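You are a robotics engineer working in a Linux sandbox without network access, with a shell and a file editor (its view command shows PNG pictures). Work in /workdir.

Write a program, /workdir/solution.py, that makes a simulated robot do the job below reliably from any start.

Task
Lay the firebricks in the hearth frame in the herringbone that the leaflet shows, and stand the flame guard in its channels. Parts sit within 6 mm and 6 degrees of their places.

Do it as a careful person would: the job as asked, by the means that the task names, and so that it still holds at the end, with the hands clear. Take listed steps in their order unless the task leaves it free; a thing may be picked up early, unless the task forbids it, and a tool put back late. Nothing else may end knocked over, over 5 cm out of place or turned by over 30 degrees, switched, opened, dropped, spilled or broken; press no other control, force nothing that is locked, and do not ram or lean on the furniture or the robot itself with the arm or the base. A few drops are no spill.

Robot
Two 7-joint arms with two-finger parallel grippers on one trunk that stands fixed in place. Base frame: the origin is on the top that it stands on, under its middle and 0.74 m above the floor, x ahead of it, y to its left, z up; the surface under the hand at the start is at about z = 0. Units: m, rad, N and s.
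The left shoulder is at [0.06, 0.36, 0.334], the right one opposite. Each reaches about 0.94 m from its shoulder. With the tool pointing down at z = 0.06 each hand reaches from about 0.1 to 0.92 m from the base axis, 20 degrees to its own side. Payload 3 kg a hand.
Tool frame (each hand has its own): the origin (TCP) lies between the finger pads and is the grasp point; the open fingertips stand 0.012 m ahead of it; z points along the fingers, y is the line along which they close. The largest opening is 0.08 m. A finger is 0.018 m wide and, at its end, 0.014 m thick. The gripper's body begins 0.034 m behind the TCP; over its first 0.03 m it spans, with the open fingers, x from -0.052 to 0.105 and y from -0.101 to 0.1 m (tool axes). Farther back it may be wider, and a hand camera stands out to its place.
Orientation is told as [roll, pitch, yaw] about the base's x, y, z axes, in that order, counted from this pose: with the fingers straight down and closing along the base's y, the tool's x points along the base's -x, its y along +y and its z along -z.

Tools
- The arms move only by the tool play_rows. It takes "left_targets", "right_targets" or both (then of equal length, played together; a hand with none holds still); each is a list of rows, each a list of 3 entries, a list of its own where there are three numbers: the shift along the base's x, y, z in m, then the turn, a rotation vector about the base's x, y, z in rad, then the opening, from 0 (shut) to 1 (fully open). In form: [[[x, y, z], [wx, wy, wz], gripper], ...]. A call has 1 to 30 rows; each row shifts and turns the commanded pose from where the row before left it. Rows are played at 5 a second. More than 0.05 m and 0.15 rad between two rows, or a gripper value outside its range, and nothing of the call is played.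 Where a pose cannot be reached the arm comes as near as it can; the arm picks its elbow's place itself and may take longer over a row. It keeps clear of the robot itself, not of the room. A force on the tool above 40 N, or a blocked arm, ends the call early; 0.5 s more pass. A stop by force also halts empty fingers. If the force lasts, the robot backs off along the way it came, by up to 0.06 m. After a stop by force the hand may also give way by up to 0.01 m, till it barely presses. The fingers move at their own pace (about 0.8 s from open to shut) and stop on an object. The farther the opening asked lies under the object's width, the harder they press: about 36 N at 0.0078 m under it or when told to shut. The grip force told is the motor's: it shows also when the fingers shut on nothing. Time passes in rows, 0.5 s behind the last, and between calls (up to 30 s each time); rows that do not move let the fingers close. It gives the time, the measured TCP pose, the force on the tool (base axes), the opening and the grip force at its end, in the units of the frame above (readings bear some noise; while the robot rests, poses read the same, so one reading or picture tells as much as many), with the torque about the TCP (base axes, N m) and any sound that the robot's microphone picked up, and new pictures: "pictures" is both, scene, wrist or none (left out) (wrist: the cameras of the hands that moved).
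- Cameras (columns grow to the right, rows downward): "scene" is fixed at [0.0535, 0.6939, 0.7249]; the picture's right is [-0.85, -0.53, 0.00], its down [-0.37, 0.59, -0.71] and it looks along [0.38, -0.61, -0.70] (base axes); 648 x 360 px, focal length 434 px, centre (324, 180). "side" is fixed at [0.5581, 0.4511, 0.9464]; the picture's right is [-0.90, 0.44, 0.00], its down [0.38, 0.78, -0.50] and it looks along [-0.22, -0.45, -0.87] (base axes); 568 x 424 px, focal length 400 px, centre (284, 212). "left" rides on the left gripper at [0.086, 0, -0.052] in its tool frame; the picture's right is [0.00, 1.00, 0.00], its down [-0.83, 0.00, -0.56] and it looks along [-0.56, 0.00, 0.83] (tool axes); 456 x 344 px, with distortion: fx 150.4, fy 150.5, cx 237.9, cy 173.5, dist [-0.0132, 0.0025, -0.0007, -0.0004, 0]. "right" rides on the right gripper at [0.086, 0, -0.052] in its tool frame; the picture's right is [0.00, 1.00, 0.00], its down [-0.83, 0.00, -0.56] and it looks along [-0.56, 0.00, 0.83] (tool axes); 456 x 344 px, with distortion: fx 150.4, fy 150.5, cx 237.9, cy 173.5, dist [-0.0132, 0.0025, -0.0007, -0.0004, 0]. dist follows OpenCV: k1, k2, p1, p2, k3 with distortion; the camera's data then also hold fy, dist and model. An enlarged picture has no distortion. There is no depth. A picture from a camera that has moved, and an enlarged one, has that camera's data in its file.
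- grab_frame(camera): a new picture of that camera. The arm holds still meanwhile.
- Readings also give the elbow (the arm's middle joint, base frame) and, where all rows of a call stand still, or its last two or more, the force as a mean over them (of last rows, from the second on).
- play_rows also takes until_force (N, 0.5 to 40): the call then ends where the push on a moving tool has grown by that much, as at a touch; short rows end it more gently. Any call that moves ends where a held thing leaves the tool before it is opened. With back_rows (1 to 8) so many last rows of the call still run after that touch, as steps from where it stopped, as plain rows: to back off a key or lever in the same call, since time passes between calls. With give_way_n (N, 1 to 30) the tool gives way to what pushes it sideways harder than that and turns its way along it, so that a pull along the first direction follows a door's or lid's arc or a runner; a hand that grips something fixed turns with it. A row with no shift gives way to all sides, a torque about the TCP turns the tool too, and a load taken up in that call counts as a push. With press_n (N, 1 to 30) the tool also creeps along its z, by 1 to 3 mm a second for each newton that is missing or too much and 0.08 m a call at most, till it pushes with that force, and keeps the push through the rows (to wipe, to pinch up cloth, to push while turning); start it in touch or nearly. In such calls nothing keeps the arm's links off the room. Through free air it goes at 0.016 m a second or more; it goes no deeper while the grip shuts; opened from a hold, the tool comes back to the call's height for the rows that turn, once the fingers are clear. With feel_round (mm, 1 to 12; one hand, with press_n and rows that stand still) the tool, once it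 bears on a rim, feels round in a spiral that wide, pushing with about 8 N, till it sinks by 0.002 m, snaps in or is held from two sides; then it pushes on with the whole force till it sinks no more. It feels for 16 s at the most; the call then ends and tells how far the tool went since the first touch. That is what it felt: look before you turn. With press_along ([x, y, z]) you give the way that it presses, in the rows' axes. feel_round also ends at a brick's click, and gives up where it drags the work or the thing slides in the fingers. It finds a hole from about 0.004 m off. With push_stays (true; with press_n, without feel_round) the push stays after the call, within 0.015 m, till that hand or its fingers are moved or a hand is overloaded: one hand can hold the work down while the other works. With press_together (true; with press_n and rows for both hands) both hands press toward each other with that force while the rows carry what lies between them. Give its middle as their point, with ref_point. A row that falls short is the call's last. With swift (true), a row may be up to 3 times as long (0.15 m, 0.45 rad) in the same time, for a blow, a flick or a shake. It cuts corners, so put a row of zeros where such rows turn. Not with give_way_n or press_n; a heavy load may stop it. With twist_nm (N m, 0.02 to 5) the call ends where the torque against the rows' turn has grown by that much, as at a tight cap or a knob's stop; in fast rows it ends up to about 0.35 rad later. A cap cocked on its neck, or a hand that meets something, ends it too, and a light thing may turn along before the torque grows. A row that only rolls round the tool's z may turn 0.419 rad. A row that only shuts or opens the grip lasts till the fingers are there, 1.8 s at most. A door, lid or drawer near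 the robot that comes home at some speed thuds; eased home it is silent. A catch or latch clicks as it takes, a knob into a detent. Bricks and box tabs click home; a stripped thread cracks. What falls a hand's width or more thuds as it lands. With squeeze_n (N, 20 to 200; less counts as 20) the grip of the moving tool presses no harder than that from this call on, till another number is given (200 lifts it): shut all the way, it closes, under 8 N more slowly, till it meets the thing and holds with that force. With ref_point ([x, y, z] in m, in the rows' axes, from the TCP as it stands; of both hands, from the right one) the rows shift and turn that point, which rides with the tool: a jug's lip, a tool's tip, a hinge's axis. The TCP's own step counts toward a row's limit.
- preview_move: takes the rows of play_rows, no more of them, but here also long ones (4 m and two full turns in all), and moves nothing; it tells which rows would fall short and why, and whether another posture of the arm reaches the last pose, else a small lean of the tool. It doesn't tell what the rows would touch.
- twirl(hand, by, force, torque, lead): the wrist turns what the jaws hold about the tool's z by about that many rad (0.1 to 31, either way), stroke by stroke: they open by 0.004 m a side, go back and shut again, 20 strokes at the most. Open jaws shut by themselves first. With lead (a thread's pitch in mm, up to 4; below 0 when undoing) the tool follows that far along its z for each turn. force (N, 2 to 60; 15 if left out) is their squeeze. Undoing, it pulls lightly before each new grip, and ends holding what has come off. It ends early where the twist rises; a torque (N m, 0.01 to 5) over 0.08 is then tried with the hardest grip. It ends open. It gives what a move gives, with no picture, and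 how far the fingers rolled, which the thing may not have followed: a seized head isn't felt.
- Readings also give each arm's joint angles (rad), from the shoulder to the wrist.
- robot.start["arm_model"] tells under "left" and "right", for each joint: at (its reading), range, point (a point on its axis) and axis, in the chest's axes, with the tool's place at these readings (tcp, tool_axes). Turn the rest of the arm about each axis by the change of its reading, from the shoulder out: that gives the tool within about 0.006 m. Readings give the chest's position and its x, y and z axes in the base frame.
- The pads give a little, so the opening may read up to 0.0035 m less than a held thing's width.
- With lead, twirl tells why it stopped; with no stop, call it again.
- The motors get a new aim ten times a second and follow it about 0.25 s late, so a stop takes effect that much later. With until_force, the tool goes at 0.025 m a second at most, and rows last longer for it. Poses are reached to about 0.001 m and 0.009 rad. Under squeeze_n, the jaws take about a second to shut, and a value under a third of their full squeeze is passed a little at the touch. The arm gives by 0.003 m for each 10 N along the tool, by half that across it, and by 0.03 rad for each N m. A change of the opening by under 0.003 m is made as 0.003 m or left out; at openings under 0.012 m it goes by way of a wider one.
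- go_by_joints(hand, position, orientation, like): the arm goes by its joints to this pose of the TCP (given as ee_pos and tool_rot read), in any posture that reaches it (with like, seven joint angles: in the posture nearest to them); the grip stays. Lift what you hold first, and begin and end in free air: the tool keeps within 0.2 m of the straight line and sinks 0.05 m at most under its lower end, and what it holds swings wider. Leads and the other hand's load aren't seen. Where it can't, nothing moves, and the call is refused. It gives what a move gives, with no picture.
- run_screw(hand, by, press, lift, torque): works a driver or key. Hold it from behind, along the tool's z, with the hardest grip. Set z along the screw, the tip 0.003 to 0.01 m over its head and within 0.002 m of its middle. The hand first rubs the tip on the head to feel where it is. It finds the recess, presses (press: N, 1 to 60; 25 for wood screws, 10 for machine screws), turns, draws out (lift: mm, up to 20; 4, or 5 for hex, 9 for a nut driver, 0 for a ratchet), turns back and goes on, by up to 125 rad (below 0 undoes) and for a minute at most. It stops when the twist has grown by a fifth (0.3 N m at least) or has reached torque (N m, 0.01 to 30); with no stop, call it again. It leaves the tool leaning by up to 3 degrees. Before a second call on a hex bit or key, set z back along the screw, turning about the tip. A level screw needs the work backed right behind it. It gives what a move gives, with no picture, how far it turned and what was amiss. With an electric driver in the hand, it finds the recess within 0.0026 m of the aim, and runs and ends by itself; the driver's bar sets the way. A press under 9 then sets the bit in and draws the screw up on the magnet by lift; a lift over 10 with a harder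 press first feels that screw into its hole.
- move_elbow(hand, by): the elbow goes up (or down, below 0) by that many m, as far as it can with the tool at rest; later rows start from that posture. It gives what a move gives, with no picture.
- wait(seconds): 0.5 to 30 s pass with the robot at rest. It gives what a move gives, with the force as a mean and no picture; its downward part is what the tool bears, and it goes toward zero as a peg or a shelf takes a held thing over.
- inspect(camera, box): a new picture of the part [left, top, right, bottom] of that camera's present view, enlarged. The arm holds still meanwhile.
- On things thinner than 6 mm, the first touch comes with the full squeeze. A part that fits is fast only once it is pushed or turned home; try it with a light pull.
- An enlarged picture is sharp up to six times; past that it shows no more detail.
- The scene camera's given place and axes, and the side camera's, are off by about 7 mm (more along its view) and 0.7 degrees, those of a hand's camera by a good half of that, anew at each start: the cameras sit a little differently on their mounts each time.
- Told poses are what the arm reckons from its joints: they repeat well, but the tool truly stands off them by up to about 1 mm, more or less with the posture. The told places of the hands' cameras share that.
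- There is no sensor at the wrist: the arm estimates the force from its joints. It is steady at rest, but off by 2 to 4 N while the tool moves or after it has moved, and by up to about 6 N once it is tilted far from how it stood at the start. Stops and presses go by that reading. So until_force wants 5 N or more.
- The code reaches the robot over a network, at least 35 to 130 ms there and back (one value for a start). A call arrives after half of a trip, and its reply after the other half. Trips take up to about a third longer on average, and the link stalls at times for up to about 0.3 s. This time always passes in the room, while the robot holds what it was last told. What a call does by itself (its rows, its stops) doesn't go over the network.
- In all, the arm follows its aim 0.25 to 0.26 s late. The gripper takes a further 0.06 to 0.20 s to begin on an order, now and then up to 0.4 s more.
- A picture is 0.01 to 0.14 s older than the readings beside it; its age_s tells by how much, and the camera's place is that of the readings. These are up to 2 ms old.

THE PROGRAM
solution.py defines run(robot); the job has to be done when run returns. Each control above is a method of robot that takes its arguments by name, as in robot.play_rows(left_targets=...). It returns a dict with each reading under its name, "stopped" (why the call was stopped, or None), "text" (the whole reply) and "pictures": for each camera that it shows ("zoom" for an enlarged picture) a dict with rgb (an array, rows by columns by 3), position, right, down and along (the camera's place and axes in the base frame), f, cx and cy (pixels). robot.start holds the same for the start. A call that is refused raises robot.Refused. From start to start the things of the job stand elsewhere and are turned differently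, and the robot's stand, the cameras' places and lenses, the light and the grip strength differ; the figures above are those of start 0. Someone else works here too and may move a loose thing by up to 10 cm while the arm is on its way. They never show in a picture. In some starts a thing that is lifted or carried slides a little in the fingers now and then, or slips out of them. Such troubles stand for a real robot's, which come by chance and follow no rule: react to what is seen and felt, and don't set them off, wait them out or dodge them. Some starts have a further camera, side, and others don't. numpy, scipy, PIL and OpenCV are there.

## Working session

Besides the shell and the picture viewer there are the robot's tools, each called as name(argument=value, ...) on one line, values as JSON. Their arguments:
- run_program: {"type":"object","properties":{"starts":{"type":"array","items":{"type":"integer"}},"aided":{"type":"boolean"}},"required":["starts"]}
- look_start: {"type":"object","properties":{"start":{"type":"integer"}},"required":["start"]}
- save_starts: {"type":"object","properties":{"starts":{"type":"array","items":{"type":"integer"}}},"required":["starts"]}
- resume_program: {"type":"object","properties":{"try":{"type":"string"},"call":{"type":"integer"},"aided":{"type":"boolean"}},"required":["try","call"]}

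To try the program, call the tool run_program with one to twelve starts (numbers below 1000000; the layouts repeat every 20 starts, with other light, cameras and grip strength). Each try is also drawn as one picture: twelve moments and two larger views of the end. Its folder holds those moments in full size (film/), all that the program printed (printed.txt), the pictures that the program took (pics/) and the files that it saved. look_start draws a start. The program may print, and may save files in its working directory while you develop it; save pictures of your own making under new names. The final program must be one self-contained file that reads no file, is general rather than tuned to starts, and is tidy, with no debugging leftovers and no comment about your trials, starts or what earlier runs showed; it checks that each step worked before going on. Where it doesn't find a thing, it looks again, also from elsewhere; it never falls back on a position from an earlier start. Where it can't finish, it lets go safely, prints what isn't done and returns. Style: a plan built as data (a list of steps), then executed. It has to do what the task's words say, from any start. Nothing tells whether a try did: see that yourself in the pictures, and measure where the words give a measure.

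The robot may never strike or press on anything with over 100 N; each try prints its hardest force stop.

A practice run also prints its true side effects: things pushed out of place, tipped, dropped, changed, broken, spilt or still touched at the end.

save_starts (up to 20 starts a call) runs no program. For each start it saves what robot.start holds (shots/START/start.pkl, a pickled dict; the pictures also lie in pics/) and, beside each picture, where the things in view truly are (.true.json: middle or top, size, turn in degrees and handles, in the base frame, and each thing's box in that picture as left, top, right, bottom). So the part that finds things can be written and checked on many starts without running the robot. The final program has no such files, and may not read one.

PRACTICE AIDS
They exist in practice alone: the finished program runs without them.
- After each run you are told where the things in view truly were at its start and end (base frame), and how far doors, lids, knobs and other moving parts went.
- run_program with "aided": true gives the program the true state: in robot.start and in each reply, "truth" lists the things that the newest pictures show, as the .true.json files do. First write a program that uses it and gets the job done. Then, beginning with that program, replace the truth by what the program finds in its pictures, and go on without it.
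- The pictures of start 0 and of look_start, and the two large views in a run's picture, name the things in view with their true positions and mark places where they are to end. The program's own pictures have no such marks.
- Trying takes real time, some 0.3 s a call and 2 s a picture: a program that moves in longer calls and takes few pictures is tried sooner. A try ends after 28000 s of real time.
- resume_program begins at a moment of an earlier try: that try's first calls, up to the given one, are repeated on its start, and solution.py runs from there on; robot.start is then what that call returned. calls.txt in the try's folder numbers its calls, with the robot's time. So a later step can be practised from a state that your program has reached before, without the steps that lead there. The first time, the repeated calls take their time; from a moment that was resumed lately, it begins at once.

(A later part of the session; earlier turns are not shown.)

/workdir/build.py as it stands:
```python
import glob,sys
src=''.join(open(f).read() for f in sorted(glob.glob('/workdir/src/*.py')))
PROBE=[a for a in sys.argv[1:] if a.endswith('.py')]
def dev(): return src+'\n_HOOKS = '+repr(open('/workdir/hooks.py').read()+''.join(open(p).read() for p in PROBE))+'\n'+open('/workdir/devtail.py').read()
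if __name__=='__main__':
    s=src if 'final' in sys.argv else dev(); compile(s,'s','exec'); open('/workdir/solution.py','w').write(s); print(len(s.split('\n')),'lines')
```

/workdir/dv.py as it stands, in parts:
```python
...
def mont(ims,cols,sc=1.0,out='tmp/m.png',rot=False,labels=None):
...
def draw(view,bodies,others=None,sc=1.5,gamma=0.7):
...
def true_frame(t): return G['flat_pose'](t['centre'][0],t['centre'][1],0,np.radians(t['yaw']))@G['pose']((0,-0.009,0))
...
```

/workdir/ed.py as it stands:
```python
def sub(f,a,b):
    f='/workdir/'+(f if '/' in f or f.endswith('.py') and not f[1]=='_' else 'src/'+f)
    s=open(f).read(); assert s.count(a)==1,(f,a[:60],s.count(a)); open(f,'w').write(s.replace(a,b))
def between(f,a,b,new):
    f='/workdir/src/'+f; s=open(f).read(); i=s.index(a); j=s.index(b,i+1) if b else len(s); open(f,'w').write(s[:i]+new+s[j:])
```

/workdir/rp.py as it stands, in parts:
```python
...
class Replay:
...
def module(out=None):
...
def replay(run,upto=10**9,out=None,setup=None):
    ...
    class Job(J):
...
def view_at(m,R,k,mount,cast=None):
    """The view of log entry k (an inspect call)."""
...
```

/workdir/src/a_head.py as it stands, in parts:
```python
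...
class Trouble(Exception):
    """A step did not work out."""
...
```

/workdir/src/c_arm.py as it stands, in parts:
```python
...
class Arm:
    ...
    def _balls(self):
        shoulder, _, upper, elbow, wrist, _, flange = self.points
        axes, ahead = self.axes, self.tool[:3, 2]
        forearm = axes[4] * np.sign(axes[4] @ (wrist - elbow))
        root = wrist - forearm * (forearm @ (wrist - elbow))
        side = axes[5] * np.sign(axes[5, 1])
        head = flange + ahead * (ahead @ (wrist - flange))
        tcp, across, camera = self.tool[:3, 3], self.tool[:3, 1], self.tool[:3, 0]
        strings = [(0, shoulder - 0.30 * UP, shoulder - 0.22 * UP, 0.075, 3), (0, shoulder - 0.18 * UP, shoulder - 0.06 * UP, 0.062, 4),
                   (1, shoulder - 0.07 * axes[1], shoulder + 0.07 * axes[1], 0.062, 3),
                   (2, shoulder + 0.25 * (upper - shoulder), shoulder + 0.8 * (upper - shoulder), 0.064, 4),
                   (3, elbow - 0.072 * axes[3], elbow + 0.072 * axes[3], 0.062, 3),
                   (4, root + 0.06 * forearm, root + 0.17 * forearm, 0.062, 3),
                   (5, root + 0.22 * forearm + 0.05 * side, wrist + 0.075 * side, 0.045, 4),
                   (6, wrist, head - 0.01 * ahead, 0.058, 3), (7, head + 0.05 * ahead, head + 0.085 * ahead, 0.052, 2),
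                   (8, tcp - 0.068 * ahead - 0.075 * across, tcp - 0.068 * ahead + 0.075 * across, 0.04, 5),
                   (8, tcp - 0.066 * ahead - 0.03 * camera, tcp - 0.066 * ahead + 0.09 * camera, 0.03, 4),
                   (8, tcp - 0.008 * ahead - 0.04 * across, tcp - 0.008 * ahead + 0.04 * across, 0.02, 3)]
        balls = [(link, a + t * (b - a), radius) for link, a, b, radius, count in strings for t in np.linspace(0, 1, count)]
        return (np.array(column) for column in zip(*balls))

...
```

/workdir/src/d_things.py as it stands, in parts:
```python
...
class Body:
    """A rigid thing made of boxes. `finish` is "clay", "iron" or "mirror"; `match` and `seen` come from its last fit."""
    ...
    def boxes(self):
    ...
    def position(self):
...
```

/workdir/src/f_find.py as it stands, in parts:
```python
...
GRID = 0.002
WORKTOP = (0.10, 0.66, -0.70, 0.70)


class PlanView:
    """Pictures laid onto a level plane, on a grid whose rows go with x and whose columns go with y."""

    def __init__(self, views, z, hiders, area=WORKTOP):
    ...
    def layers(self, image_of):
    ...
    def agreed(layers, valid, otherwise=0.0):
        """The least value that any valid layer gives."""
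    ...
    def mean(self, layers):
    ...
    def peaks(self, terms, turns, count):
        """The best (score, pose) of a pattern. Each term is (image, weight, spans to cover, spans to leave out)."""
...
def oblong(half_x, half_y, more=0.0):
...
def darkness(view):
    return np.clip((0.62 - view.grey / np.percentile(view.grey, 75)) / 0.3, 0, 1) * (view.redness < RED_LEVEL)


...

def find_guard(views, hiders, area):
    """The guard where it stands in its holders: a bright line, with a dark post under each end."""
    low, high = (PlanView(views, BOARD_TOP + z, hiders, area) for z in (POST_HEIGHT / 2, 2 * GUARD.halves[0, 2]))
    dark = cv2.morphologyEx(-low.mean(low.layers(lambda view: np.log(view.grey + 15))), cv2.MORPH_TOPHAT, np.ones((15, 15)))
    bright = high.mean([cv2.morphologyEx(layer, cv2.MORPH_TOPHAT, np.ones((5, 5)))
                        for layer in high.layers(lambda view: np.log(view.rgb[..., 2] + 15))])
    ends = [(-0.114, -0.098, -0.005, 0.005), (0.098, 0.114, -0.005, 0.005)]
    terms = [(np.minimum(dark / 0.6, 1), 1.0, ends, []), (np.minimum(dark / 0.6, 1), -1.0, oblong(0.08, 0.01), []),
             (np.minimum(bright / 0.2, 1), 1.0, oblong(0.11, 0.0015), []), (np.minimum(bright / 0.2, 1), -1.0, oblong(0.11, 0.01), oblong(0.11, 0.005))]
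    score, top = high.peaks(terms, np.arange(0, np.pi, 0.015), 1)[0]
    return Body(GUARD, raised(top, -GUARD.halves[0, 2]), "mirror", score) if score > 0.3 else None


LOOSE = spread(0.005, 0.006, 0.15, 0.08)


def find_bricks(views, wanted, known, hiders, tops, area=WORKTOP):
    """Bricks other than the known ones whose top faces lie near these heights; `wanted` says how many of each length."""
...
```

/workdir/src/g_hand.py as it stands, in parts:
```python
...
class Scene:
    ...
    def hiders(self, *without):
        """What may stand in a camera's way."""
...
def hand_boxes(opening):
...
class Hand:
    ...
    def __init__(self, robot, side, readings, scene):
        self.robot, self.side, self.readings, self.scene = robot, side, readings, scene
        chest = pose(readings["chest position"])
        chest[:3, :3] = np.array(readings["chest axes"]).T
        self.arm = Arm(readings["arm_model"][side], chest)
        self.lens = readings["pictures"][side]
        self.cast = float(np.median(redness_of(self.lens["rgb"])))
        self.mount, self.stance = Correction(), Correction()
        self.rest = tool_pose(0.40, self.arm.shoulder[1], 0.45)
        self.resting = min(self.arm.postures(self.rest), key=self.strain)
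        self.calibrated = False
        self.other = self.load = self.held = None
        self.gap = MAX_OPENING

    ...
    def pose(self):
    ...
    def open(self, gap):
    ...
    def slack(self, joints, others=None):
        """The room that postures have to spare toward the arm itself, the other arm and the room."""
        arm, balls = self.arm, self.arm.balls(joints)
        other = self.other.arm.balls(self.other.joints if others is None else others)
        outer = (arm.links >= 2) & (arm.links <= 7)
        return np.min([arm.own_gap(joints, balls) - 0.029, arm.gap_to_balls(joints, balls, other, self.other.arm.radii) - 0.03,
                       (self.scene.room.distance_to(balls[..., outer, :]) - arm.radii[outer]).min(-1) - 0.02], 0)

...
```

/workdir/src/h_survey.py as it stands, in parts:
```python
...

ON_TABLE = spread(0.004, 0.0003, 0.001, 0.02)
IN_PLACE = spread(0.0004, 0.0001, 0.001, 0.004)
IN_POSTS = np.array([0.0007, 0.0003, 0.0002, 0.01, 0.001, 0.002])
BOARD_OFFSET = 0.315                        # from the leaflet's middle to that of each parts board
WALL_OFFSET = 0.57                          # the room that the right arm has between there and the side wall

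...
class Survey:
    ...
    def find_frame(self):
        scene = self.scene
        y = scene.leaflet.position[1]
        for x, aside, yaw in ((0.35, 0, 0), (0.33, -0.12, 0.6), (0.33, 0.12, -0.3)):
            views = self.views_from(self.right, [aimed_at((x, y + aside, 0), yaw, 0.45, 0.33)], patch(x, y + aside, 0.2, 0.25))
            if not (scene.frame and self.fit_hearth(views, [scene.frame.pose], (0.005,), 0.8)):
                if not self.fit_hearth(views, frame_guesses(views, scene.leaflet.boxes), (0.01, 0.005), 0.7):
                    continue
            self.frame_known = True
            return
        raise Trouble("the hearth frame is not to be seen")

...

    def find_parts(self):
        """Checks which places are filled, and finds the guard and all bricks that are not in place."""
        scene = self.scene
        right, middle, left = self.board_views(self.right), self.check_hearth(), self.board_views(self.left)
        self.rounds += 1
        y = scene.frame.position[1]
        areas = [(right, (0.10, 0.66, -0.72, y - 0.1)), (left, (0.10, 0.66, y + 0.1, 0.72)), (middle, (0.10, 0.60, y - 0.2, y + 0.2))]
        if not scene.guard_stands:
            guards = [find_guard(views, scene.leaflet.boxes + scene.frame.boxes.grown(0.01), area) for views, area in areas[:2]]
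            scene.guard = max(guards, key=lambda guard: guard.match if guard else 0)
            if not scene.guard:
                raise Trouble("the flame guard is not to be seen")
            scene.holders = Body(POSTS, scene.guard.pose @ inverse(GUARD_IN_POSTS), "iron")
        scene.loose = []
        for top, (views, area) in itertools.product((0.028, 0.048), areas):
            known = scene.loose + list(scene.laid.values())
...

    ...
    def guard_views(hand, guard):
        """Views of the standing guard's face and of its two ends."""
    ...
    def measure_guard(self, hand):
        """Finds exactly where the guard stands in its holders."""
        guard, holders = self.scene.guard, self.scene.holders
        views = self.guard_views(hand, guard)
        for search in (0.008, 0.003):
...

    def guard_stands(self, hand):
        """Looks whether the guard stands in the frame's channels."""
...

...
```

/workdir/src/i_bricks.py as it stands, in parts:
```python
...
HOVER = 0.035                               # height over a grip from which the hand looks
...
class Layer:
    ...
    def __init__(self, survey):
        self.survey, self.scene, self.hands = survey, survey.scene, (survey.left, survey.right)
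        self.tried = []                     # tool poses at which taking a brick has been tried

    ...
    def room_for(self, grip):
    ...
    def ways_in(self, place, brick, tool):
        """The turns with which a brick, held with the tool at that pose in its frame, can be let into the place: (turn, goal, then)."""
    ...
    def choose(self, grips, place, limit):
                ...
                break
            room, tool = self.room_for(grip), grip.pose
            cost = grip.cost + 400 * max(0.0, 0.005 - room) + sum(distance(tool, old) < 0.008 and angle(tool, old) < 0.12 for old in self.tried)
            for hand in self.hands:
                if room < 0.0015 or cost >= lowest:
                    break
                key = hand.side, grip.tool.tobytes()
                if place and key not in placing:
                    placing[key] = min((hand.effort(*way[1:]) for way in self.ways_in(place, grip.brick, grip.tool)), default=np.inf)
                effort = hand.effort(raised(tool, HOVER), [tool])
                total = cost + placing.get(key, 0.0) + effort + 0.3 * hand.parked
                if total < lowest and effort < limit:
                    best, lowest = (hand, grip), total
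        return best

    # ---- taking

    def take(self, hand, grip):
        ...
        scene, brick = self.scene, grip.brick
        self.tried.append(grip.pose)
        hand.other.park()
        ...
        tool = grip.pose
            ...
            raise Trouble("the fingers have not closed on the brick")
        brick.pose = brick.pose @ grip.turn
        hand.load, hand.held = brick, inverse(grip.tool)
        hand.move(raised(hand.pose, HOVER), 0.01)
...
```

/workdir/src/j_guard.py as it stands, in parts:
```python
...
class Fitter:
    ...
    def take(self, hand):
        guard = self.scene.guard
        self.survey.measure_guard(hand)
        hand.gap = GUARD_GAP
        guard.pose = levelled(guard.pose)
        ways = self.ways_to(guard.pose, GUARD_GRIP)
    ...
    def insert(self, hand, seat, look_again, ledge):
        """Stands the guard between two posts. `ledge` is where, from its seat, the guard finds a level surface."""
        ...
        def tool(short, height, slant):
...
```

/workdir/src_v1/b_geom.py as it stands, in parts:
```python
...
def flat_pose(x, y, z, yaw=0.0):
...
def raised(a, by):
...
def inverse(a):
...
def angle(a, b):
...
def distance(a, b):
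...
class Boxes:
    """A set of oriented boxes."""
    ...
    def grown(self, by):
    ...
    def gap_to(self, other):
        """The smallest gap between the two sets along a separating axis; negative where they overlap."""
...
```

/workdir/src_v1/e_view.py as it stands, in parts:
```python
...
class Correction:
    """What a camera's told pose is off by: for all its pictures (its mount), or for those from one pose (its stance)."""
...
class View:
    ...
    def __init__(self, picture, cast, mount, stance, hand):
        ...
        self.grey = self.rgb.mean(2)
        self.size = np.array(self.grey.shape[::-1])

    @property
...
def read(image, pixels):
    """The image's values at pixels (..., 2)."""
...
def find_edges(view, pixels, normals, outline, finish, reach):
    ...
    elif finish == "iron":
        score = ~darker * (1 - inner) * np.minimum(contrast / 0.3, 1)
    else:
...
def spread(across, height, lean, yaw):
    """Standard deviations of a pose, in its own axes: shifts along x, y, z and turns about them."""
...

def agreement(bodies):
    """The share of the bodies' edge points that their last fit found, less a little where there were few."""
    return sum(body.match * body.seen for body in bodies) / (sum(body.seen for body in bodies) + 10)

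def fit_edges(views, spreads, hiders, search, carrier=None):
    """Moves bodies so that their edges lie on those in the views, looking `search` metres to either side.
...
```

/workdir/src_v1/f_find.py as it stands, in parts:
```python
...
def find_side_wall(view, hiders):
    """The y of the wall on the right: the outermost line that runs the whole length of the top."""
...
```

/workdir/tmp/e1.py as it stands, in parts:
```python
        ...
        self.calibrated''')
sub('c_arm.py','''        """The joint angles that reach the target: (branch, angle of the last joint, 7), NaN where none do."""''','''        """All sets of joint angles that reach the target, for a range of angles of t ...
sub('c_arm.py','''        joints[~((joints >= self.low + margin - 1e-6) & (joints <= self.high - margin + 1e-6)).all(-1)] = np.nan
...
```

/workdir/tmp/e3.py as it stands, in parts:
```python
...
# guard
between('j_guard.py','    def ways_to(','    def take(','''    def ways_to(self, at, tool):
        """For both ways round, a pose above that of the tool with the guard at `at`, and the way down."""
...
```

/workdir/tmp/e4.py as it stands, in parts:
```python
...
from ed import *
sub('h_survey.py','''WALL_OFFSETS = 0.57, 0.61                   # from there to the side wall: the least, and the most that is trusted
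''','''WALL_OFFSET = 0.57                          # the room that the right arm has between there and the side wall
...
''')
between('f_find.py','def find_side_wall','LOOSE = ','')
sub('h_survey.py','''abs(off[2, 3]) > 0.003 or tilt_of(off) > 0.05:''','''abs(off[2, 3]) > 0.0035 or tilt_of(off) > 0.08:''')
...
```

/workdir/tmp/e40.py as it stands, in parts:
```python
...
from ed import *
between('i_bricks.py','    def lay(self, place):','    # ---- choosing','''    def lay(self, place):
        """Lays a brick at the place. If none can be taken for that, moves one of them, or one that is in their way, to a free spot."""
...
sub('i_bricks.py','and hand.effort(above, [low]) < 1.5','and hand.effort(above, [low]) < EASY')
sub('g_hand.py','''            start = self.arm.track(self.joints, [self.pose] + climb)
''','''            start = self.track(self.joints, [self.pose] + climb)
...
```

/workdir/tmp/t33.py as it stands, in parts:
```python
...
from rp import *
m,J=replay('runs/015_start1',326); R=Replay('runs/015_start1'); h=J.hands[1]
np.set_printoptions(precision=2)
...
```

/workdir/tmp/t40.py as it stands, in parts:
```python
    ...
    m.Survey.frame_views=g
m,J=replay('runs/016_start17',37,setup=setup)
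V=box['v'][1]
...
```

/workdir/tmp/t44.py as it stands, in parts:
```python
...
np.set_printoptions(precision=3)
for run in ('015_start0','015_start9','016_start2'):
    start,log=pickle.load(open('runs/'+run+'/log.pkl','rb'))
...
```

View /workdir/tmp/m.png

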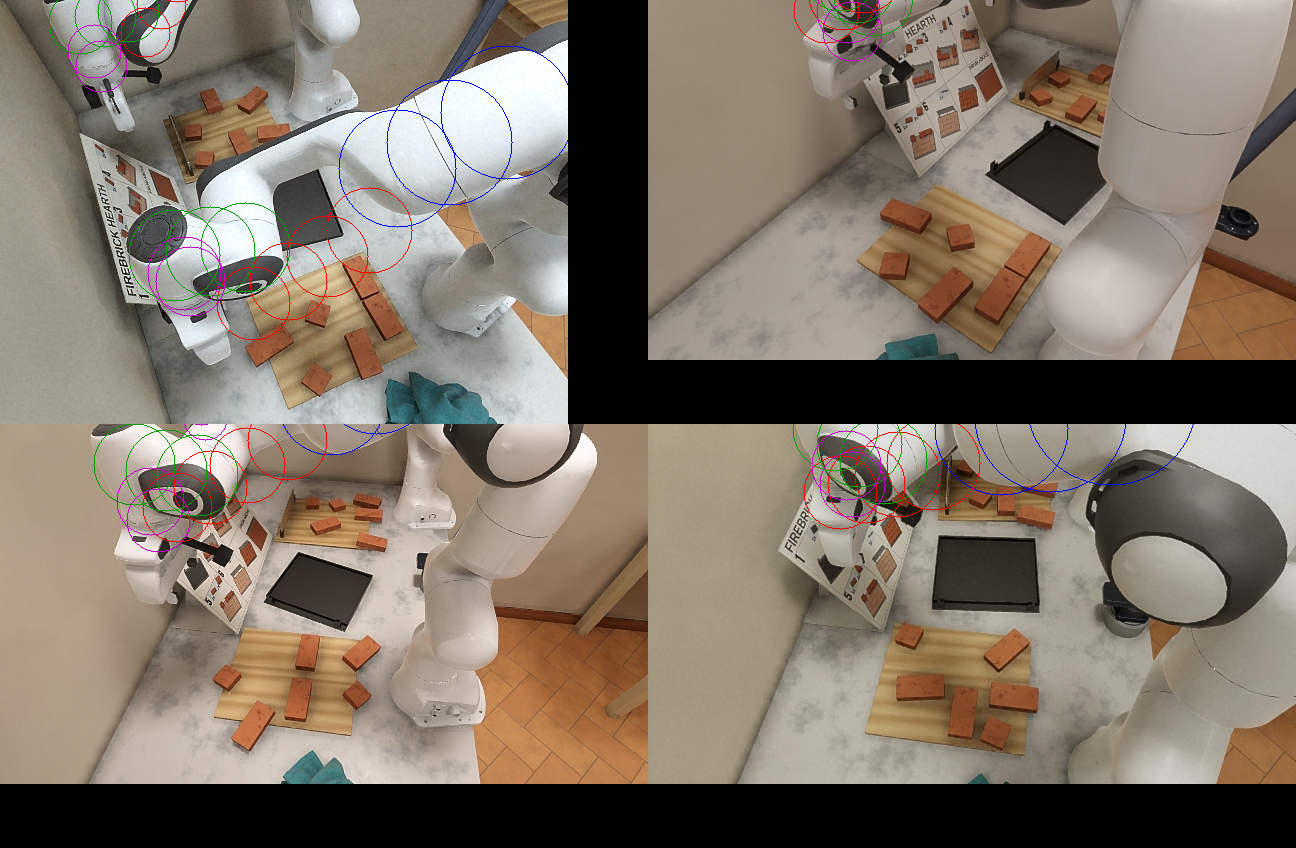

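```bash
cd /workdir && cat > tmp/e41.py <<'EOF'
import sys; sys.path.insert(0,'/workdir')
from ed import *
sub('c_arm.py',"side = axes[5] * np.sign(axes[5, 1])","side = -axes[5] * np.sign(axes[5, 1] * shoulder[1])")
sub('e_view.py',"        self.size = np.array(self.grey.shape[::-1])\n","        self.bright = np.percentile(self.grey, 80)\n        self.size = np.array(self.grey.shape[::-1])\n")
sub('e_view.py',"score = ~darker * (1 - inner) * np.minimum(contrast / 0.3, 1)","score = ~darker * (1 - inner) * np.minimum(contrast / 0.3, 1) * np.minimum(np.roll(rgb, -flank, 1).mean(2) / (0.55 * view.bright), 1) ** 2")
sub('f_find.py',"view.grey / np.percentile(view.grey, 75)","view.grey / view.bright")
sub('f_find.py','''LOOSE = spread(''','''def find_side_wall(views, hiders, nearest):
    """The y at which the top meets the wall on the right: the clearest line a little beyond `nearest`."""
    plan = PlanView(views, 0.0, hiders, (0.12, 0.60, nearest - 0.06, nearest + 0.008))
    log = plan.layers(lambda view: np.log(view.rgb + 15))
    steps = np.median((log[:, :, 4:] - log[:, :, :-4]) * (plan.shown[:, :, 4:] & plan.shown[:, :, :-4])[..., None], 1).mean(0)
    strength = np.linalg.norm(steps, axis=1) + 2 * np.abs(steps[:, 0] - steps[:, 2])
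    return plan.points[0, strength.argmax() + 2, 1] if strength.max() > 0.1 else nearest


LOOSE = spread(''')
sub('h_survey.py',"# the room that the right arm has between there and the side wall","# the least room between there and the side wall")
sub('h_survey.py','''        self.rounds += 1
''','''        scene.wall = find_side_wall(right, scene.hiders(), scene.leaflet.position[1] - WALL_OFFSET)
        self.rounds += 1
''')
sub('g_hand.py',"- arm.radii[outer]).min(-1) - 0.02], 0)","- arm.radii[outer]).min(-1) - 0.025], 0)")
sub('i_bricks.py',"# tool poses at which taking a brick has been tried","# hands and tool poses with which taking a brick has not worked")
between('i_bricks.py','            room, tool = self.room_for(grip), grip.pose','        return best','''            room, tool = self.room_for(grip), grip.pose
            cost = grip.cost + 400 * max(0.0, 0.005 - room)
            if room < 0.0015 or hand_boxes(grip.gap).at(raised(tool, HOVER)).gap_to(self.scene.room) < 0.012:
                continue
            for hand in self.hands:
                setbacks = sum(0.7 * (1 + (angle(tool, old) < 0.15)) for other, old in self.tried if other is hand and distance(tool, old) < 0.04)
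                if cost + setbacks >= lowest or setbacks >= limit:
                    continue
                key = hand.side, grip.tool.tobytes()
                if place and key not in placing:
                    placing[key] = min((hand.effort(*way[1:]) for way in self.ways_in(place, grip.brick, grip.tool)), default=np.inf)
                effort = hand.effort(raised(tool, HOVER), [tool]) + setbacks
                total = cost + placing.get(key, 0.0) + effort + 0.3 * hand.parked
                if total < lowest and effort < limit:
                    best, lowest = (hand, grip), total
''')
sub('i_bricks.py',"self.tried.append(grip.pose)","self.tried.append((hand, grip.pose))")
sub('i_bricks.py',"        brick.pose = brick.pose @ grip.turn\n","        self.tried.pop()\n        brick.pose = brick.pose @ grip.turn\n")
EOF
python tmp/e41.py && cat > tmp/psurvey.py <<'EOF'
_mp = make_plan
make_plan = lambda job: _mp(job)[:5]
Job.withdraw = lambda s: None
EOF
python build.py tmp/psurvey.py && python - <<'EOF'
import sys; sys.path.insert(0,'/workdir')
from rp import *
for run in ('016_start17','016_start2','016_start3','016_start14','015_start1','015_start0','015_start9'):
    o=io.StringIO(); m,J=replay('runs/'+run,62,out=o)
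    print(run); print('\n'.join(l[:200] for l in o.getvalue().split('\n') if 'calibrate' in l or 'find_parts' in l))
EOF
```

```text
1869 lines
find the parts: the right arm fell short
DIVERGED at 39 inspect preview_move
016_start17
[23] calibrate left [-0.3 -3.1 -2.5] [ 7.9 -5.5  1.3] (390.2,-49.0,-0.2 y85.9 t0.0) m1.00/1005 err[-0.8  0.6 -0.2] -0.1/0.0 leaflet (561.5,-54.2,0.0 y-0.9 t0.0) 0.00 1s
[37] calibrate right [ 1.6 -6.7  1.8] [0.6 3.2 3.9] (392.5,-48.6,-0.3 y85.6 t0.0) m1.00/1050 err[ 1.5  1.1 -0.3] -0.4/0.0 leaflet (558.3,-54.4,0.1 y-0.9 t0.0) 0.89 1s
[39] find_parts TROUBLE the right arm fell short
016_start2
[22] calibrate left [  3.6  -0.1 -11.2] [ 7.4 -3.2 -5.1] (341.0,-99.3,-0.2 y5.8 t0.0) m1.00/930 err[ 0.1  0.7 -0.2] -0.2/0.0 leaflet (559.8,-99.4,0.0 y-0.3 t0.0) 0.00 1s
[36] calibrate right [1.9 1.5 0. ] [ 2.8 -4.4  2.2] (341.5,-101.1,-0.4 y5.4 t0.0) m1.00/975 err[ 0.7 -1.1 -0.4] -0.6/0.0 leaflet (558.6,-99.3,0.3 y-0.2 t0.0) 0.83 1s
[61] find_parts laid 0 loose 12 wall -0.695 guard (486.0,-396.0,38.0 y97.1 t0.0) m1.10/0 err[ 2. -5.  0.] 0.1/0.0
016_start3
[22] calibrate left [1.  3.  4.9] [  8.1   1.6 -10.1] (356.4,-71.1,-0.2 y176.9 t0.0) m1.00/980 err[ 0.9 -0.  -0.2] 0.9/0.0 leaflet (553.7,-40.1,0.0 y-1.8 t0.0) 0.00 1s
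[36] calibrate right [-0.6 -0.3  6.4] [5.3 3.  2.4] (354.3,-71.2,-0.2 y175.6 t0.0) m1.00/1020 err[-1.4 -0.2 -0.2] -0.4/0.0 leaflet (551.6,-40.2,0.3 y-2.0 t0.0) 0.97 1s
[61] find_parts laid 0 loose 12 wall -0.644 guard (508.0,-366.0,38.0 y90.2 t0.0) m1.03/0 err[-2. -1.  0.] 0.2/0.0
DIVERGED at 61 preview_move go_by_joints
016_start14
[22] calibrate left [-5.4 -3.5  3.3] [-4.4 -0.9  6.3] (396.9,-37.1,-0.2 y178.1 t0.0) m0.98/1008 err[ 0.6  0.9 -0.2] 0.1/0.0 leaflet (551.7,-46.8,0.0 y-0.1 t0.0) 0.00 1s
[36] calibrate right [-5.9 -0.4  1.3] [4.8 1.6 4.5] (397.4,-38.7,-0.0 y178.1 t0.0) m0.97/969 err[ 1.1 -0.7 -0. ] 0.1/0.0 leaflet (547.2,-52.5,0.2 y-0.3 t0.0) 0.89 1s
[61] find_parts laid 0 loose 12 wall -0.646 guard (512.0,-366.0,38.0 y90.2 t0.0) m1.01/0 err[ 2. -1.  0.] 0.2/0.0
015_start1
[22] calibrate left [-2.6  1.6  1.5] [ 4.3 -5.5 -4.6] (396.5,-34.1,-0.0 y87.1 t0.0) m1.00/1005 err[-0.4 -0.6 -0. ] 0.1/0.0 leaflet (555.4,-45.6,0.0 y-1.0 t0.0) 0.00 1s
[36] calibrate right [1.  0.2 0.2] [ 1.8 -5.5 -4.8] (396.8,-32.6,-0.2 y86.5 t0.0) m1.00/1005 err[-0.2  1.  -0.2] -0.5/0.0 leaflet (550.8,-47.0,1.2 y-0.6 t0.1) 1.00 1s
[61] find_parts laid 0 loose 12 wall -0.643 guard (510.0,-364.0,38.0 y90.2 t0.0) m1.09/0 err[0. 1. 0.] 0.2/0.0
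015_start0
[22] calibrate left [ 0.5 -1.9  7.8] [-0.8  3.2 -1.2] (285.3,-51.5,-0.3 y-100.9 t0.0) m0.95/1046 err[ 0.1  0.8 -0.3] 0.1/0.0 leaflet (556.6,-71.0,0.0 y-0.7 t0.0) 0.00 1s
[36] calibrate right [ 2.7 -0.4 -3.1] [ 3.1  3.6 -0.9] (285.6,-52.9,0.1 y-100.7 t0.0) m0.96/985 err[ 0.4 -0.5  0.1] 0.3/0.0 leaflet (553.2,-68.4,0.1 y-0.8 t0.0) 0.91 1s
[61] find_parts laid 0 loose 12 wall -0.646 guard (490.0,-372.0,38.0 y87.7 t0.0) m0.95/0 err[ 0. -4.  0.] 0.7/0.0
015_start9
[22] calibrate left [-2.7  1.4  2. ] [2.4 1.9 4.4] (346.9,56.2,0.1 y-16.6 t0.0) m0.99/1013 err[0.5 0.8 0.1] 0.4/0.0 leaflet (548.9,50.6,0.0 y-0.1 t0.0) 0.00 1s
[35] calibrate right [ 0.8 -1.  -6.4] [-1.3 -4.4 -2.4] (345.5,54.4,-0.1 y-16.8 t0.0) m0.97/976 err[-0.9 -1.  -0.1] 0.2/0.0 leaflet (544.7,48.7,0.8 y0.1 t0.1) 1.00 1s
[61] find_parts laid 0 loose 12 wall -0.545 guard (508.0,-266.0,38.0 y90.2 t0.0) m1.02/0 err[-2. -1.  0.] 0.2/0.0
```

```bash
cd /workdir && cat > tmp/t46.py <<'EOF'
"""Collect guard-search view sets from logs -> tmp/gv.pkl"""
import sys; sys.path.insert(0,'.')
from rp import *
import re
m=module(); globals().update({k:v for k,v in m.__dict__.items() if not k.startswith('_')})
def sets(run):
    R=Replay(run); txt=open(run+'/out.txt').read()
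    mo={}
    for s,a,b in re.findall(r'calibrate (\w+) \[([^\]]*)\] \[([^\]]*)\]',txt): mo[s]=Correction(pose(np.array(a.split(),float)/1000,np.array(b.split(),float)/1000))
    lf=re.findall(r'calibrate right.*leaflet \(([-\d.]+),([-\d.]+)',txt)[0]; leaf=Body(SHEET,flat_pose(float(lf[0])/1000,float(lf[1])/1000,0),'mirror')
    for k in map(int,re.findall(r'\[(\d+)\] find_parts laid',txt)):
        ks=[j for j in range(k) if R.log[j][0]=='inspect'][-12:]
        V=[view_at(m,R,j,mo[R.log[j][1]['camera']]) for j in ks]
        T={t['name']:t for j in range(k) if not isinstance(R.log[j][2],str) for t in R.log[j][2].get('truth') or []}
        yield k,V[:4],V[8:],leaf,Body(FRAME,true_frame(T['hearth frame']),'iron'),T['flame guard']
if __name__=='__main__':
  for run in sys.argv[1:]:
    for k,right,left,leaf,frame,t in itertools.islice(sets(run),2):
        y=frame.position[1]; out=[]
        for views,area in ((right,(0.10,0.66,-0.72,y-0.1)),(left,(0.10,0.66,y+0.1,0.72))):
            hid=leaf.boxes+frame.boxes.grown(0.01)
            for g in guard_guesses(views,hid,area):
                s=g.match; h=Body(POSTS,g.pose@inverse(GUARD_IN_POSTS),'iron')
                for search in (0.008,0.003): fit_edges(views,{h:spread(0.004,0.0003,0.001,0.02),g:IN_POSTS},hid,search,h)
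                e=np.linalg.norm(g.position-t['centre'])*1000
                out.append(f"{'*' if e<15 else ' '}e{e:.0f} s{s:.2f} g{g.match:.2f}/{g.seen} h{h.match:.2f}/{h.seen}")
        print(run[5:],k,' |'.join(out))
EOF
python - <<'EOF'
import sys; sys.path.insert(0,'/workdir')
from ed import *
sub('f_find.py','''def find_guard(views, hiders, area):
    """The guard where it stands in its holders: a bright line, with a dark post under each end."""''','''def guard_guesses(views, hiders, area):
    """Where the guard may stand in its holders: a bright line, with a dark post under each end."""''')
sub('f_find.py','''    score, top = high.peaks(terms, np.arange(0, np.pi, 0.015), 1)[0]
    return Body(GUARD, raised(top, -GUARD.halves[0, 2]), "mirror", score) if score > 0.3 else None
''','''    return [Body(GUARD, raised(top, -GUARD.halves[0, 2]), "mirror", score) for score, top in high.peaks(terms, np.arange(0, np.pi, 0.015), 3)]
''')
EOF
python tmp/t46.py runs/016_start17 runs/016_start2 runs/016_start3 runs/016_start14 runs/015_start0 runs/015_start1 runs/015_start9
```

```text
Traceback (most recent call last):
  File "/workdir/tmp/t46.py", line 18, in <module>
    for k,right,left,leaf,frame,t in itertools.islice(sets(run),2):
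                                     ~~~~~~~~~~~~~~~~^^^^^^^^^^^^^
  File "/workdir/tmp/t46.py", line 15, in sets
    yield k,V[:4],V[8:],leaf,Body(FRAME,true_frame(T['hearth frame']),'iron'),T['flame guard']
                                        ^^^^^^^^^^
NameError: name 'true_frame' is not defined
```

```bash
cd /workdir && sed -i 's/^import re$/import re\nfrom dv import true_frame/' tmp/t46.py && python tmp/t46.py runs/016_start17 runs/016_start2 runs/016_start3 runs/016_start14 runs/015_start0 runs/015_start1 runs/015_start9
```

```text
016_start17 62  e173 s0.93 g0.45/291 h0.43/14 | e189 s0.92 g0.48/293 h0.19/16 | e238 s0.92 g0.44/287 h0.40/15 | e992 s0.87 g0.36/45 h0.50/2 | e885 s0.82 g0.53/140 h0.00/19 | e522 s0.77 g0.42/238 h0.13/23
016_start17 186 *e7 s1.06 g0.94/224 h1.00/8 | e187 s0.96 g0.51/185 h0.33/6 | e178 s0.95 g0.50/187 h0.60/5 | e480 s0.77 g0.65/172 h0.00/2 | e555 s0.73 g0.54/237 h0.43/7 | e494 s0.72 g0.54/217 h0.75/4
016_start2 61 *e2 s1.09 g0.95/282 h1.00/16 | e178 s0.93 g0.48/295 h0.20/15 | e225 s0.85 g0.40/286 h0.18/17 | e445 s0.89 g0.26/174 h0.00/3 | e1060 s0.76 g0.27/22 h0.00/0 | e466 s0.75 g0.29/242 h0.00/13
016_start2 100 *e2 s1.32 g0.88/237 h1.00/6 | e180 s0.90 g0.40/168 h0.50/6 | e242 s0.89 g0.44/205 h0.33/6 | e840 s0.70 g0.61/213 h0.00/13 | e482 s0.67 g0.43/206 h0.25/4 | e465 s0.66 g0.30/193 h1.00/1
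016_start3 61 *e2 s1.03 g0.98/260 h1.00/12 | e179 s0.92 g0.41/237 h0.89/9 | e144 s0.79 g0.69/269 h0.09/22 | e1038 s0.81 g0.41/37 h0.00/2 | e460 s0.74 g0.40/125 h0.00/0 | e496 s0.72 g0.32/246 h0.17/12
016_start3 138 *e2 s1.09 g0.85/226 h1.00/6 | e182 s0.91 g0.46/201 h1.00/6 | e101 s0.74 g0.59/258 h0.33/9 | e857 s0.67 g0.36/192 h0.00/13 | e833 s0.66 g0.59/256 h0.11/19 | e466 s0.64 g0.56/144 h0.00/0
016_start14 61 *e3 s1.02 g0.94/253 h0.92/13 | e191 s0.95 g0.29/201 h0.11/9 | e254 s0.87 g0.38/274 h0.29/17 | e498 s0.88 g0.64/290 h0.50/16 | e1008 s0.87 g0.31/45 h1.00/2 | e835 s0.86 g0.67/243 h0.19/21
016_start14 100 *e2 s1.13 g0.88/220 h1.00/6 | e100 s0.79 g0.54/245 h0.50/6 | e188 s0.73 g0.35/175 h0.00/0 | e495 s0.80 g0.63/185 h0.50/6 | e831 s0.79 g0.67/234 h0.31/13 | e861 s0.78 g0.56/186 h0.69/13
015_start0 61 *e1 s0.95 g0.94/262 h1.00/16 | e189 s0.92 g0.36/306 h0.23/13 | e30 s0.83 g0.42/251 h0.00/7 | e539 s0.88 g0.38/320 h0.00/12 | e472 s0.88 g0.27/238 h0.00/5 | e838 s0.87 g0.40/212 h0.00/13
015_start0 419 *e1 s1.26 g0.89/236 h1.00/6 | e132 s0.84 g0.48/180 h0.33/3 | e31 s0.84 g0.56/227 h0.50/6 | e906 s0.76 g0.57/110 h0.20/5 | e471 s0.71 g0.44/203 h0.00/0 | e896 s0.66 g0.61/128 h0.29/7
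015_start1 61 *e1 s1.10 g0.96/255 h1.00/13 | e221 s0.98 g0.32/302 h0.31/16 | e188 s0.93 g0.32/234 h0.22/9 | e1004 s0.86 g0.26/50 h1.00/3 | e538 s0.83 g0.38/300 h0.62/16 | e862 s0.82 g0.42/205 h0.12/17
015_start1 374 *e1 s1.31 g0.96/221 h1.00/6 | e187 s0.93 g0.50/195 h0.60/5 | e158 s0.87 g0.56/167 h0.00/3 | e857 s0.81 g0.35/190 h0.67/15 | e500 s0.78 g0.64/191 h0.00/3 | e871 s0.75 g0.55/193 h0.11/9
015_start9 61 *e1 s1.03 g0.98/250 h1.00/7 | e224 s0.93 g0.35/303 h0.38/16 | e187 s0.90 g0.32/220 h1.00/9 | e836 s0.88 g0.40/232 h0.07/14 | e836 s0.86 g0.43/233 h0.07/14 | e804 s0.85 g0.44/262 h0.40/20
015_start9 356 *e1 s1.24 g0.98/219 h1.00/6 | e180 s0.83 g0.45/192 h0.00/0 | e201 s0.73 g0.44/218 h0.55/11 | e507 s0.80 g0.55/188 h0.00/6 | e504 s0.78 g0.57/180 h0.00/6 | e546 s0.76 g0.50/208 h0.00/7
```

```bash
cd /workdir && python - <<'EOF'
import sys; sys.path.insert(0,'/workdir')
from ed import *
between('f_find.py','def guard_guesses(','def find_side_wall','''def guard_guesses(views, hiders, area):
    """Where the guard may stand in its holders: a bright line, with a dark post under each end."""
    low, high = (PlanView(views, BOARD_TOP + z, hiders, area) for z in (POST_HEIGHT / 2, 2 * GUARD.halves[0, 2]))
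    dark = cv2.morphologyEx(-low.mean(low.layers(lambda view: np.log(view.rgb[..., 0] + 15))), cv2.MORPH_TOPHAT, np.ones((15, 15)))
    dark = np.minimum(dark / 0.8, 1) * low.mean(1 - low.layers(clay))
    bright = high.mean([cv2.morphologyEx(layer, cv2.MORPH_TOPHAT, np.ones((5, 5)))
                        for layer in high.layers(lambda view: np.log(view.rgb[..., 2] + 15))])
    bright = np.minimum(bright / 0.2, 1)
    ends = [(-0.114, -0.098, -0.005, 0.005), (0.098, 0.114, -0.005, 0.005)]
    terms = [(dark, 1.0, ends, []), (dark, -1.0, oblong(0.08, 0.01), []), (high.agreed(high.layers(clay), high.shown), -1.0, oblong(0.11, 0.003), []),
             (bright, 1.0, oblong(0.11, 0.0015), []), (bright, -1.0, oblong(0.11, 0.01), oblong(0.11, 0.005))]
    return [Body(GUARD, raised(top, -GUARD.halves[0, 2]), "mirror", score) for score, top in high.peaks(terms, np.arange(0, np.pi, 0.015), 3)]


''')
EOF
python tmp/t46.py runs/016_start17 runs/016_start2 runs/016_start3 runs/016_start14 runs/015_start0 runs/015_start1 runs/015_start9 | sed -e 's/ h[0-9./]*//g'
```

```text
016_start17 62 *e7 s0.59 g0.96/251 | e206 s0.58 g0.46/209 | e133 s0.57 g0.58/324 | e927 s0.58 g0.86/99 | e686 s0.58 g0.53/238 | e881 s0.53 g0.45/123
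016_start17 186 *e7 s1.02 g0.94/224 | e202 s0.62 g0.35/173 | e28 s0.60 g0.64/216 | e887 s0.54 g0.35/104 | e888 s0.50 g0.47/148 | e1094 s0.49 g1.00/1
016_start2 61 *e2 s1.03 g0.95/281 | e65 s0.59 g0.53/198 | e66 s0.55 g0.58/267 | e816 s0.54 g0.37/183 | e852 s0.52 g0.46/74 | e879 s0.50 g0.42/96
016_start2 100 *e2 s1.25 g0.88/237 | e61 s0.63 g0.51/196 | e211 s0.56 g0.45/179 | e866 s0.52 g0.47/75 | e839 s0.49 g0.60/217 | e863 s0.44 g0.38/129
016_start3 61 *e2 s0.95 g0.98/260 | e141 s0.62 g0.67/266 | e207 s0.56 g0.41/173 | e951 s0.58 g0.78/110 | e894 s0.53 g0.50/131 | e911 s0.50 g0.39/103
016_start3 138 *e2 s1.06 g0.85/226 | e198 s0.56 g0.38/169 | e208 s0.56 g0.43/225 | e895 s0.51 g0.56/153 | e858 s0.50 g0.47/194 | e883 s0.49 g0.60/175
016_start14 61 *e3 s0.94 g0.94/253 | e18 s0.57 g0.58/226 | e201 s0.55 g0.39/183 | e829 s0.53 g0.65/237 | e851 s0.51 g0.36/131 | e860 s0.51 g0.49/207
016_start14 100 *e2 s1.07 g0.88/220 | e202 s0.56 g0.34/175 | e25 s0.55 g0.51/213 | e849 s0.58 g0.60/199 | e854 s0.48 g0.43/178 | e821 s0.47 g0.65/235
015_start0 61 *e1 s0.81 g0.94/262 | e30 s0.69 g0.46/252 | e206 s0.56 g0.45/230 | e871 s0.58 g0.31/170 | e829 s0.56 g0.51/222 | e985 s0.53 g0.25/51
015_start0 419 *e1 s1.21 g0.89/236 | e31 s0.68 g0.59/226 | e199 s0.58 g0.34/183 | e896 s0.58 g0.61/128 | e999 s0.49 g1.00/5 | e979 s0.48 g1.00/6
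015_start1 61 *e1 s1.02 g0.96/255 | e23 s0.66 g0.50/224 | e75 s0.59 g0.52/300 | e946 s0.54 g0.77/106 | e899 s0.54 g0.58/165 | e826 s0.53 g0.54/246
015_start1 374 *e1 s1.31 g0.96/221 | e27 s0.60 g0.48/210 | e195 s0.59 g0.32/164 | e889 s0.48 g0.60/165 | e880 s0.48 g0.31/105 | e825 s0.46 g0.42/230
015_start9 61 *e1 s0.99 g0.98/250 |*e15 s0.59 g0.58/229 | e207 s0.57 g0.47/177 | e469 s0.56 g0.42/77 | e493 s0.56 g0.42/293 | e834 s0.52 g0.46/235
015_start9 356 *e1 s1.23 g0.98/219 | e251 s0.61 g0.52/186 | e274 s0.60 g0.54/197 | e486 s0.70 g0.62/165 | e515 s0.49 g0.43/184 | e421 s0.46 g0.57/40
```

```bash
cd /workdir && python - <<'EOF'
import sys; sys.path.insert(0,'/workdir')
from ed import *
sub('f_find.py','''    return [Body(GUARD, raised(top, -GUARD.halves[0, 2]), "mirror", score) for score, top in high.peaks(terms, np.arange(0, np.pi, 0.015), 3)]
''','''    return [raised(top, -GUARD.halves[0, 2]) for _, top in high.peaks(terms, np.arange(0, np.pi, 0.015), 5)]


def fit_guard(views, guess, hiders):
    """The guard and its holders, fitted from a guess of the guard's pose."""
    guard, holders = Body(GUARD, guess, "mirror"), Body(POSTS, guess @ inverse(GUARD_IN_POSTS), "iron")
    for search in (0.008, 0.003):
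        fit_edges(views, {holders: ON_TABLE, guard: IN_POSTS}, hiders, search, holders)
    return guard, holders
''')
sub('f_find.py','''LOOSE = spread(0.005, 0.006, 0.15, 0.08)


''','')
sub('f_find.py','''WORKTOP = (0.10, 0.66, -0.70, 0.70)
''','''WORKTOP = (0.10, 0.66, -0.70, 0.70)
LOOSE = spread(0.005, 0.006, 0.15, 0.08)
ON_TABLE = spread(0.004, 0.0003, 0.001, 0.02)
IN_PLACE = spread(0.0004, 0.0001, 0.001, 0.004)
IN_POSTS = np.array([0.0007, 0.0003, 0.0002, 0.01, 0.001, 0.002])
''')
between('h_survey.py','ON_TABLE = spread','BOARD_OFFSET = ','')
between('h_survey.py','            guards = [find_guard(','        scene.loose = []','''            hiders = scene.leaflet.boxes + scene.frame.boxes.grown(0.01)
            fits = [fit_guard(views, guess, hiders) for views, area in areas[:2] for guess in guard_guesses(views, hiders, area)]
            guard, holders = max(fits, key=lambda fit: agreement(fit, 60))
            if agreement([guard, holders], 60) < 0.6:
                raise Trouble("the flame guard is not to be seen")
            scene.guard, scene.holders = guard, holders
''')
between('h_survey.py','''        guard, holders = self.scene.guard, self.scene.holders
        views''','    def guard_stands','''        scene = self.scene
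        guard, holders = fit_guard(self.guard_views(hand, scene.guard), scene.guard.pose, scene.hiders(scene.guard, scene.holders))
        if min(guard.match, holders.match) < 0.75:
            raise Trouble(f"the guard is not where it was")
        scene.guard, scene.holders = guard, holders

'''.replace('f"the','"the'))
sub('e_view.py','def agreement(bodies):','def agreement(bodies, few=10):')
sub('e_view.py','for body in bodies) + 10)','for body in bodies) + few)')
sub('j_guard.py','''        guard = self.scene.guard
        self.survey.measure_guard(hand)
''','''        self.survey.measure_guard(hand)
        guard = self.scene.guard
''')
EOF
cat > tmp/t47.py <<'EOF'
import sys; sys.path.insert(0,'.')
from tmp.t46 import *
run='runs/015_start0'; R=Replay(run)
import re
txt=open(run+'/out.txt').read(); print([l[:200] for l in txt.split('\n') if 'measure_guard' in l])
k=int(re.findall(r'\[(\d+)\] measure_guard TROUBLE',txt)[0])
mo={s:Correction(pose(np.array(a.split(),float)/1000,np.array(b.split(),float)/1000)) for s,a,b in re.findall(r'calibrate (\w+) \[([^\]]*)\] \[([^\]]*)\]',txt)}
V=[view_at(m,R,j,mo[R.log[j][1]['camera']]) for j in range(k-3,k)]
g,h=fit_guard(V,flat_pose(0.490,-0.372,0.038,np.radians(87.7)),Boxes()); print(g.match,g.seen,h.match,h.seen,g.position)
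mont([draw(v,[g,h],sc=1.0) for v in V],3)
EOF
python tmp/t47.py; python build.py
```

```text
['[485] measure_guard TROUBLE the guard is not where it was', '[521] measure_guard (490.9,-368.8,38.0 y86.8 t0.3) m0.92/274 err[ 0.9 -0.8 -0. ] -0.2/0.3 holders 0.97 9s']
0.9885496183206107 262 0.5384615384615384 104 [ 0.5 -0.4  0. ]
1876 lines
```

View /workdir/tmp/m.png

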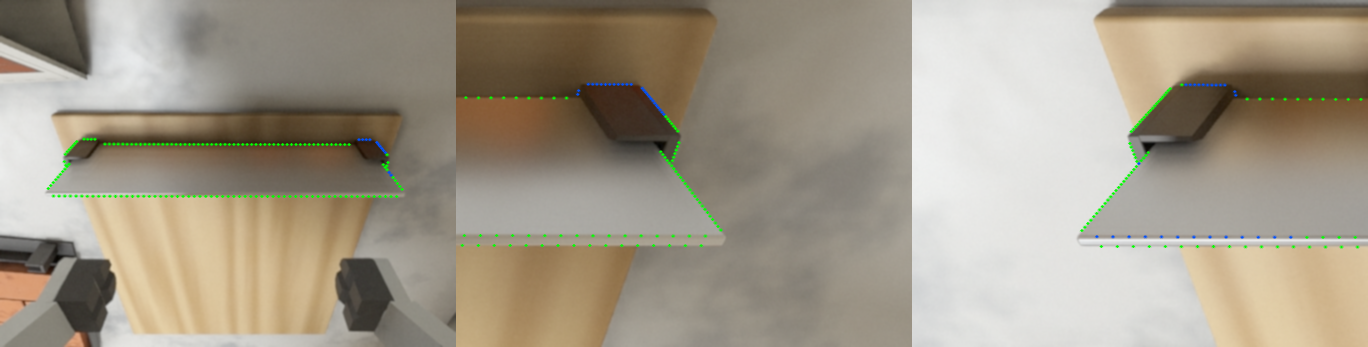

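```bash
cd /workdir && python - <<'EOF'
import sys; sys.path.insert(0,'/workdir')
from ed import *
sub('h_survey.py','if min(guard.match, holders.match) < 0.75:','if agreement([guard, holders]) < 0.7:')
EOF
python build.py
```

```text
1876 lines
```

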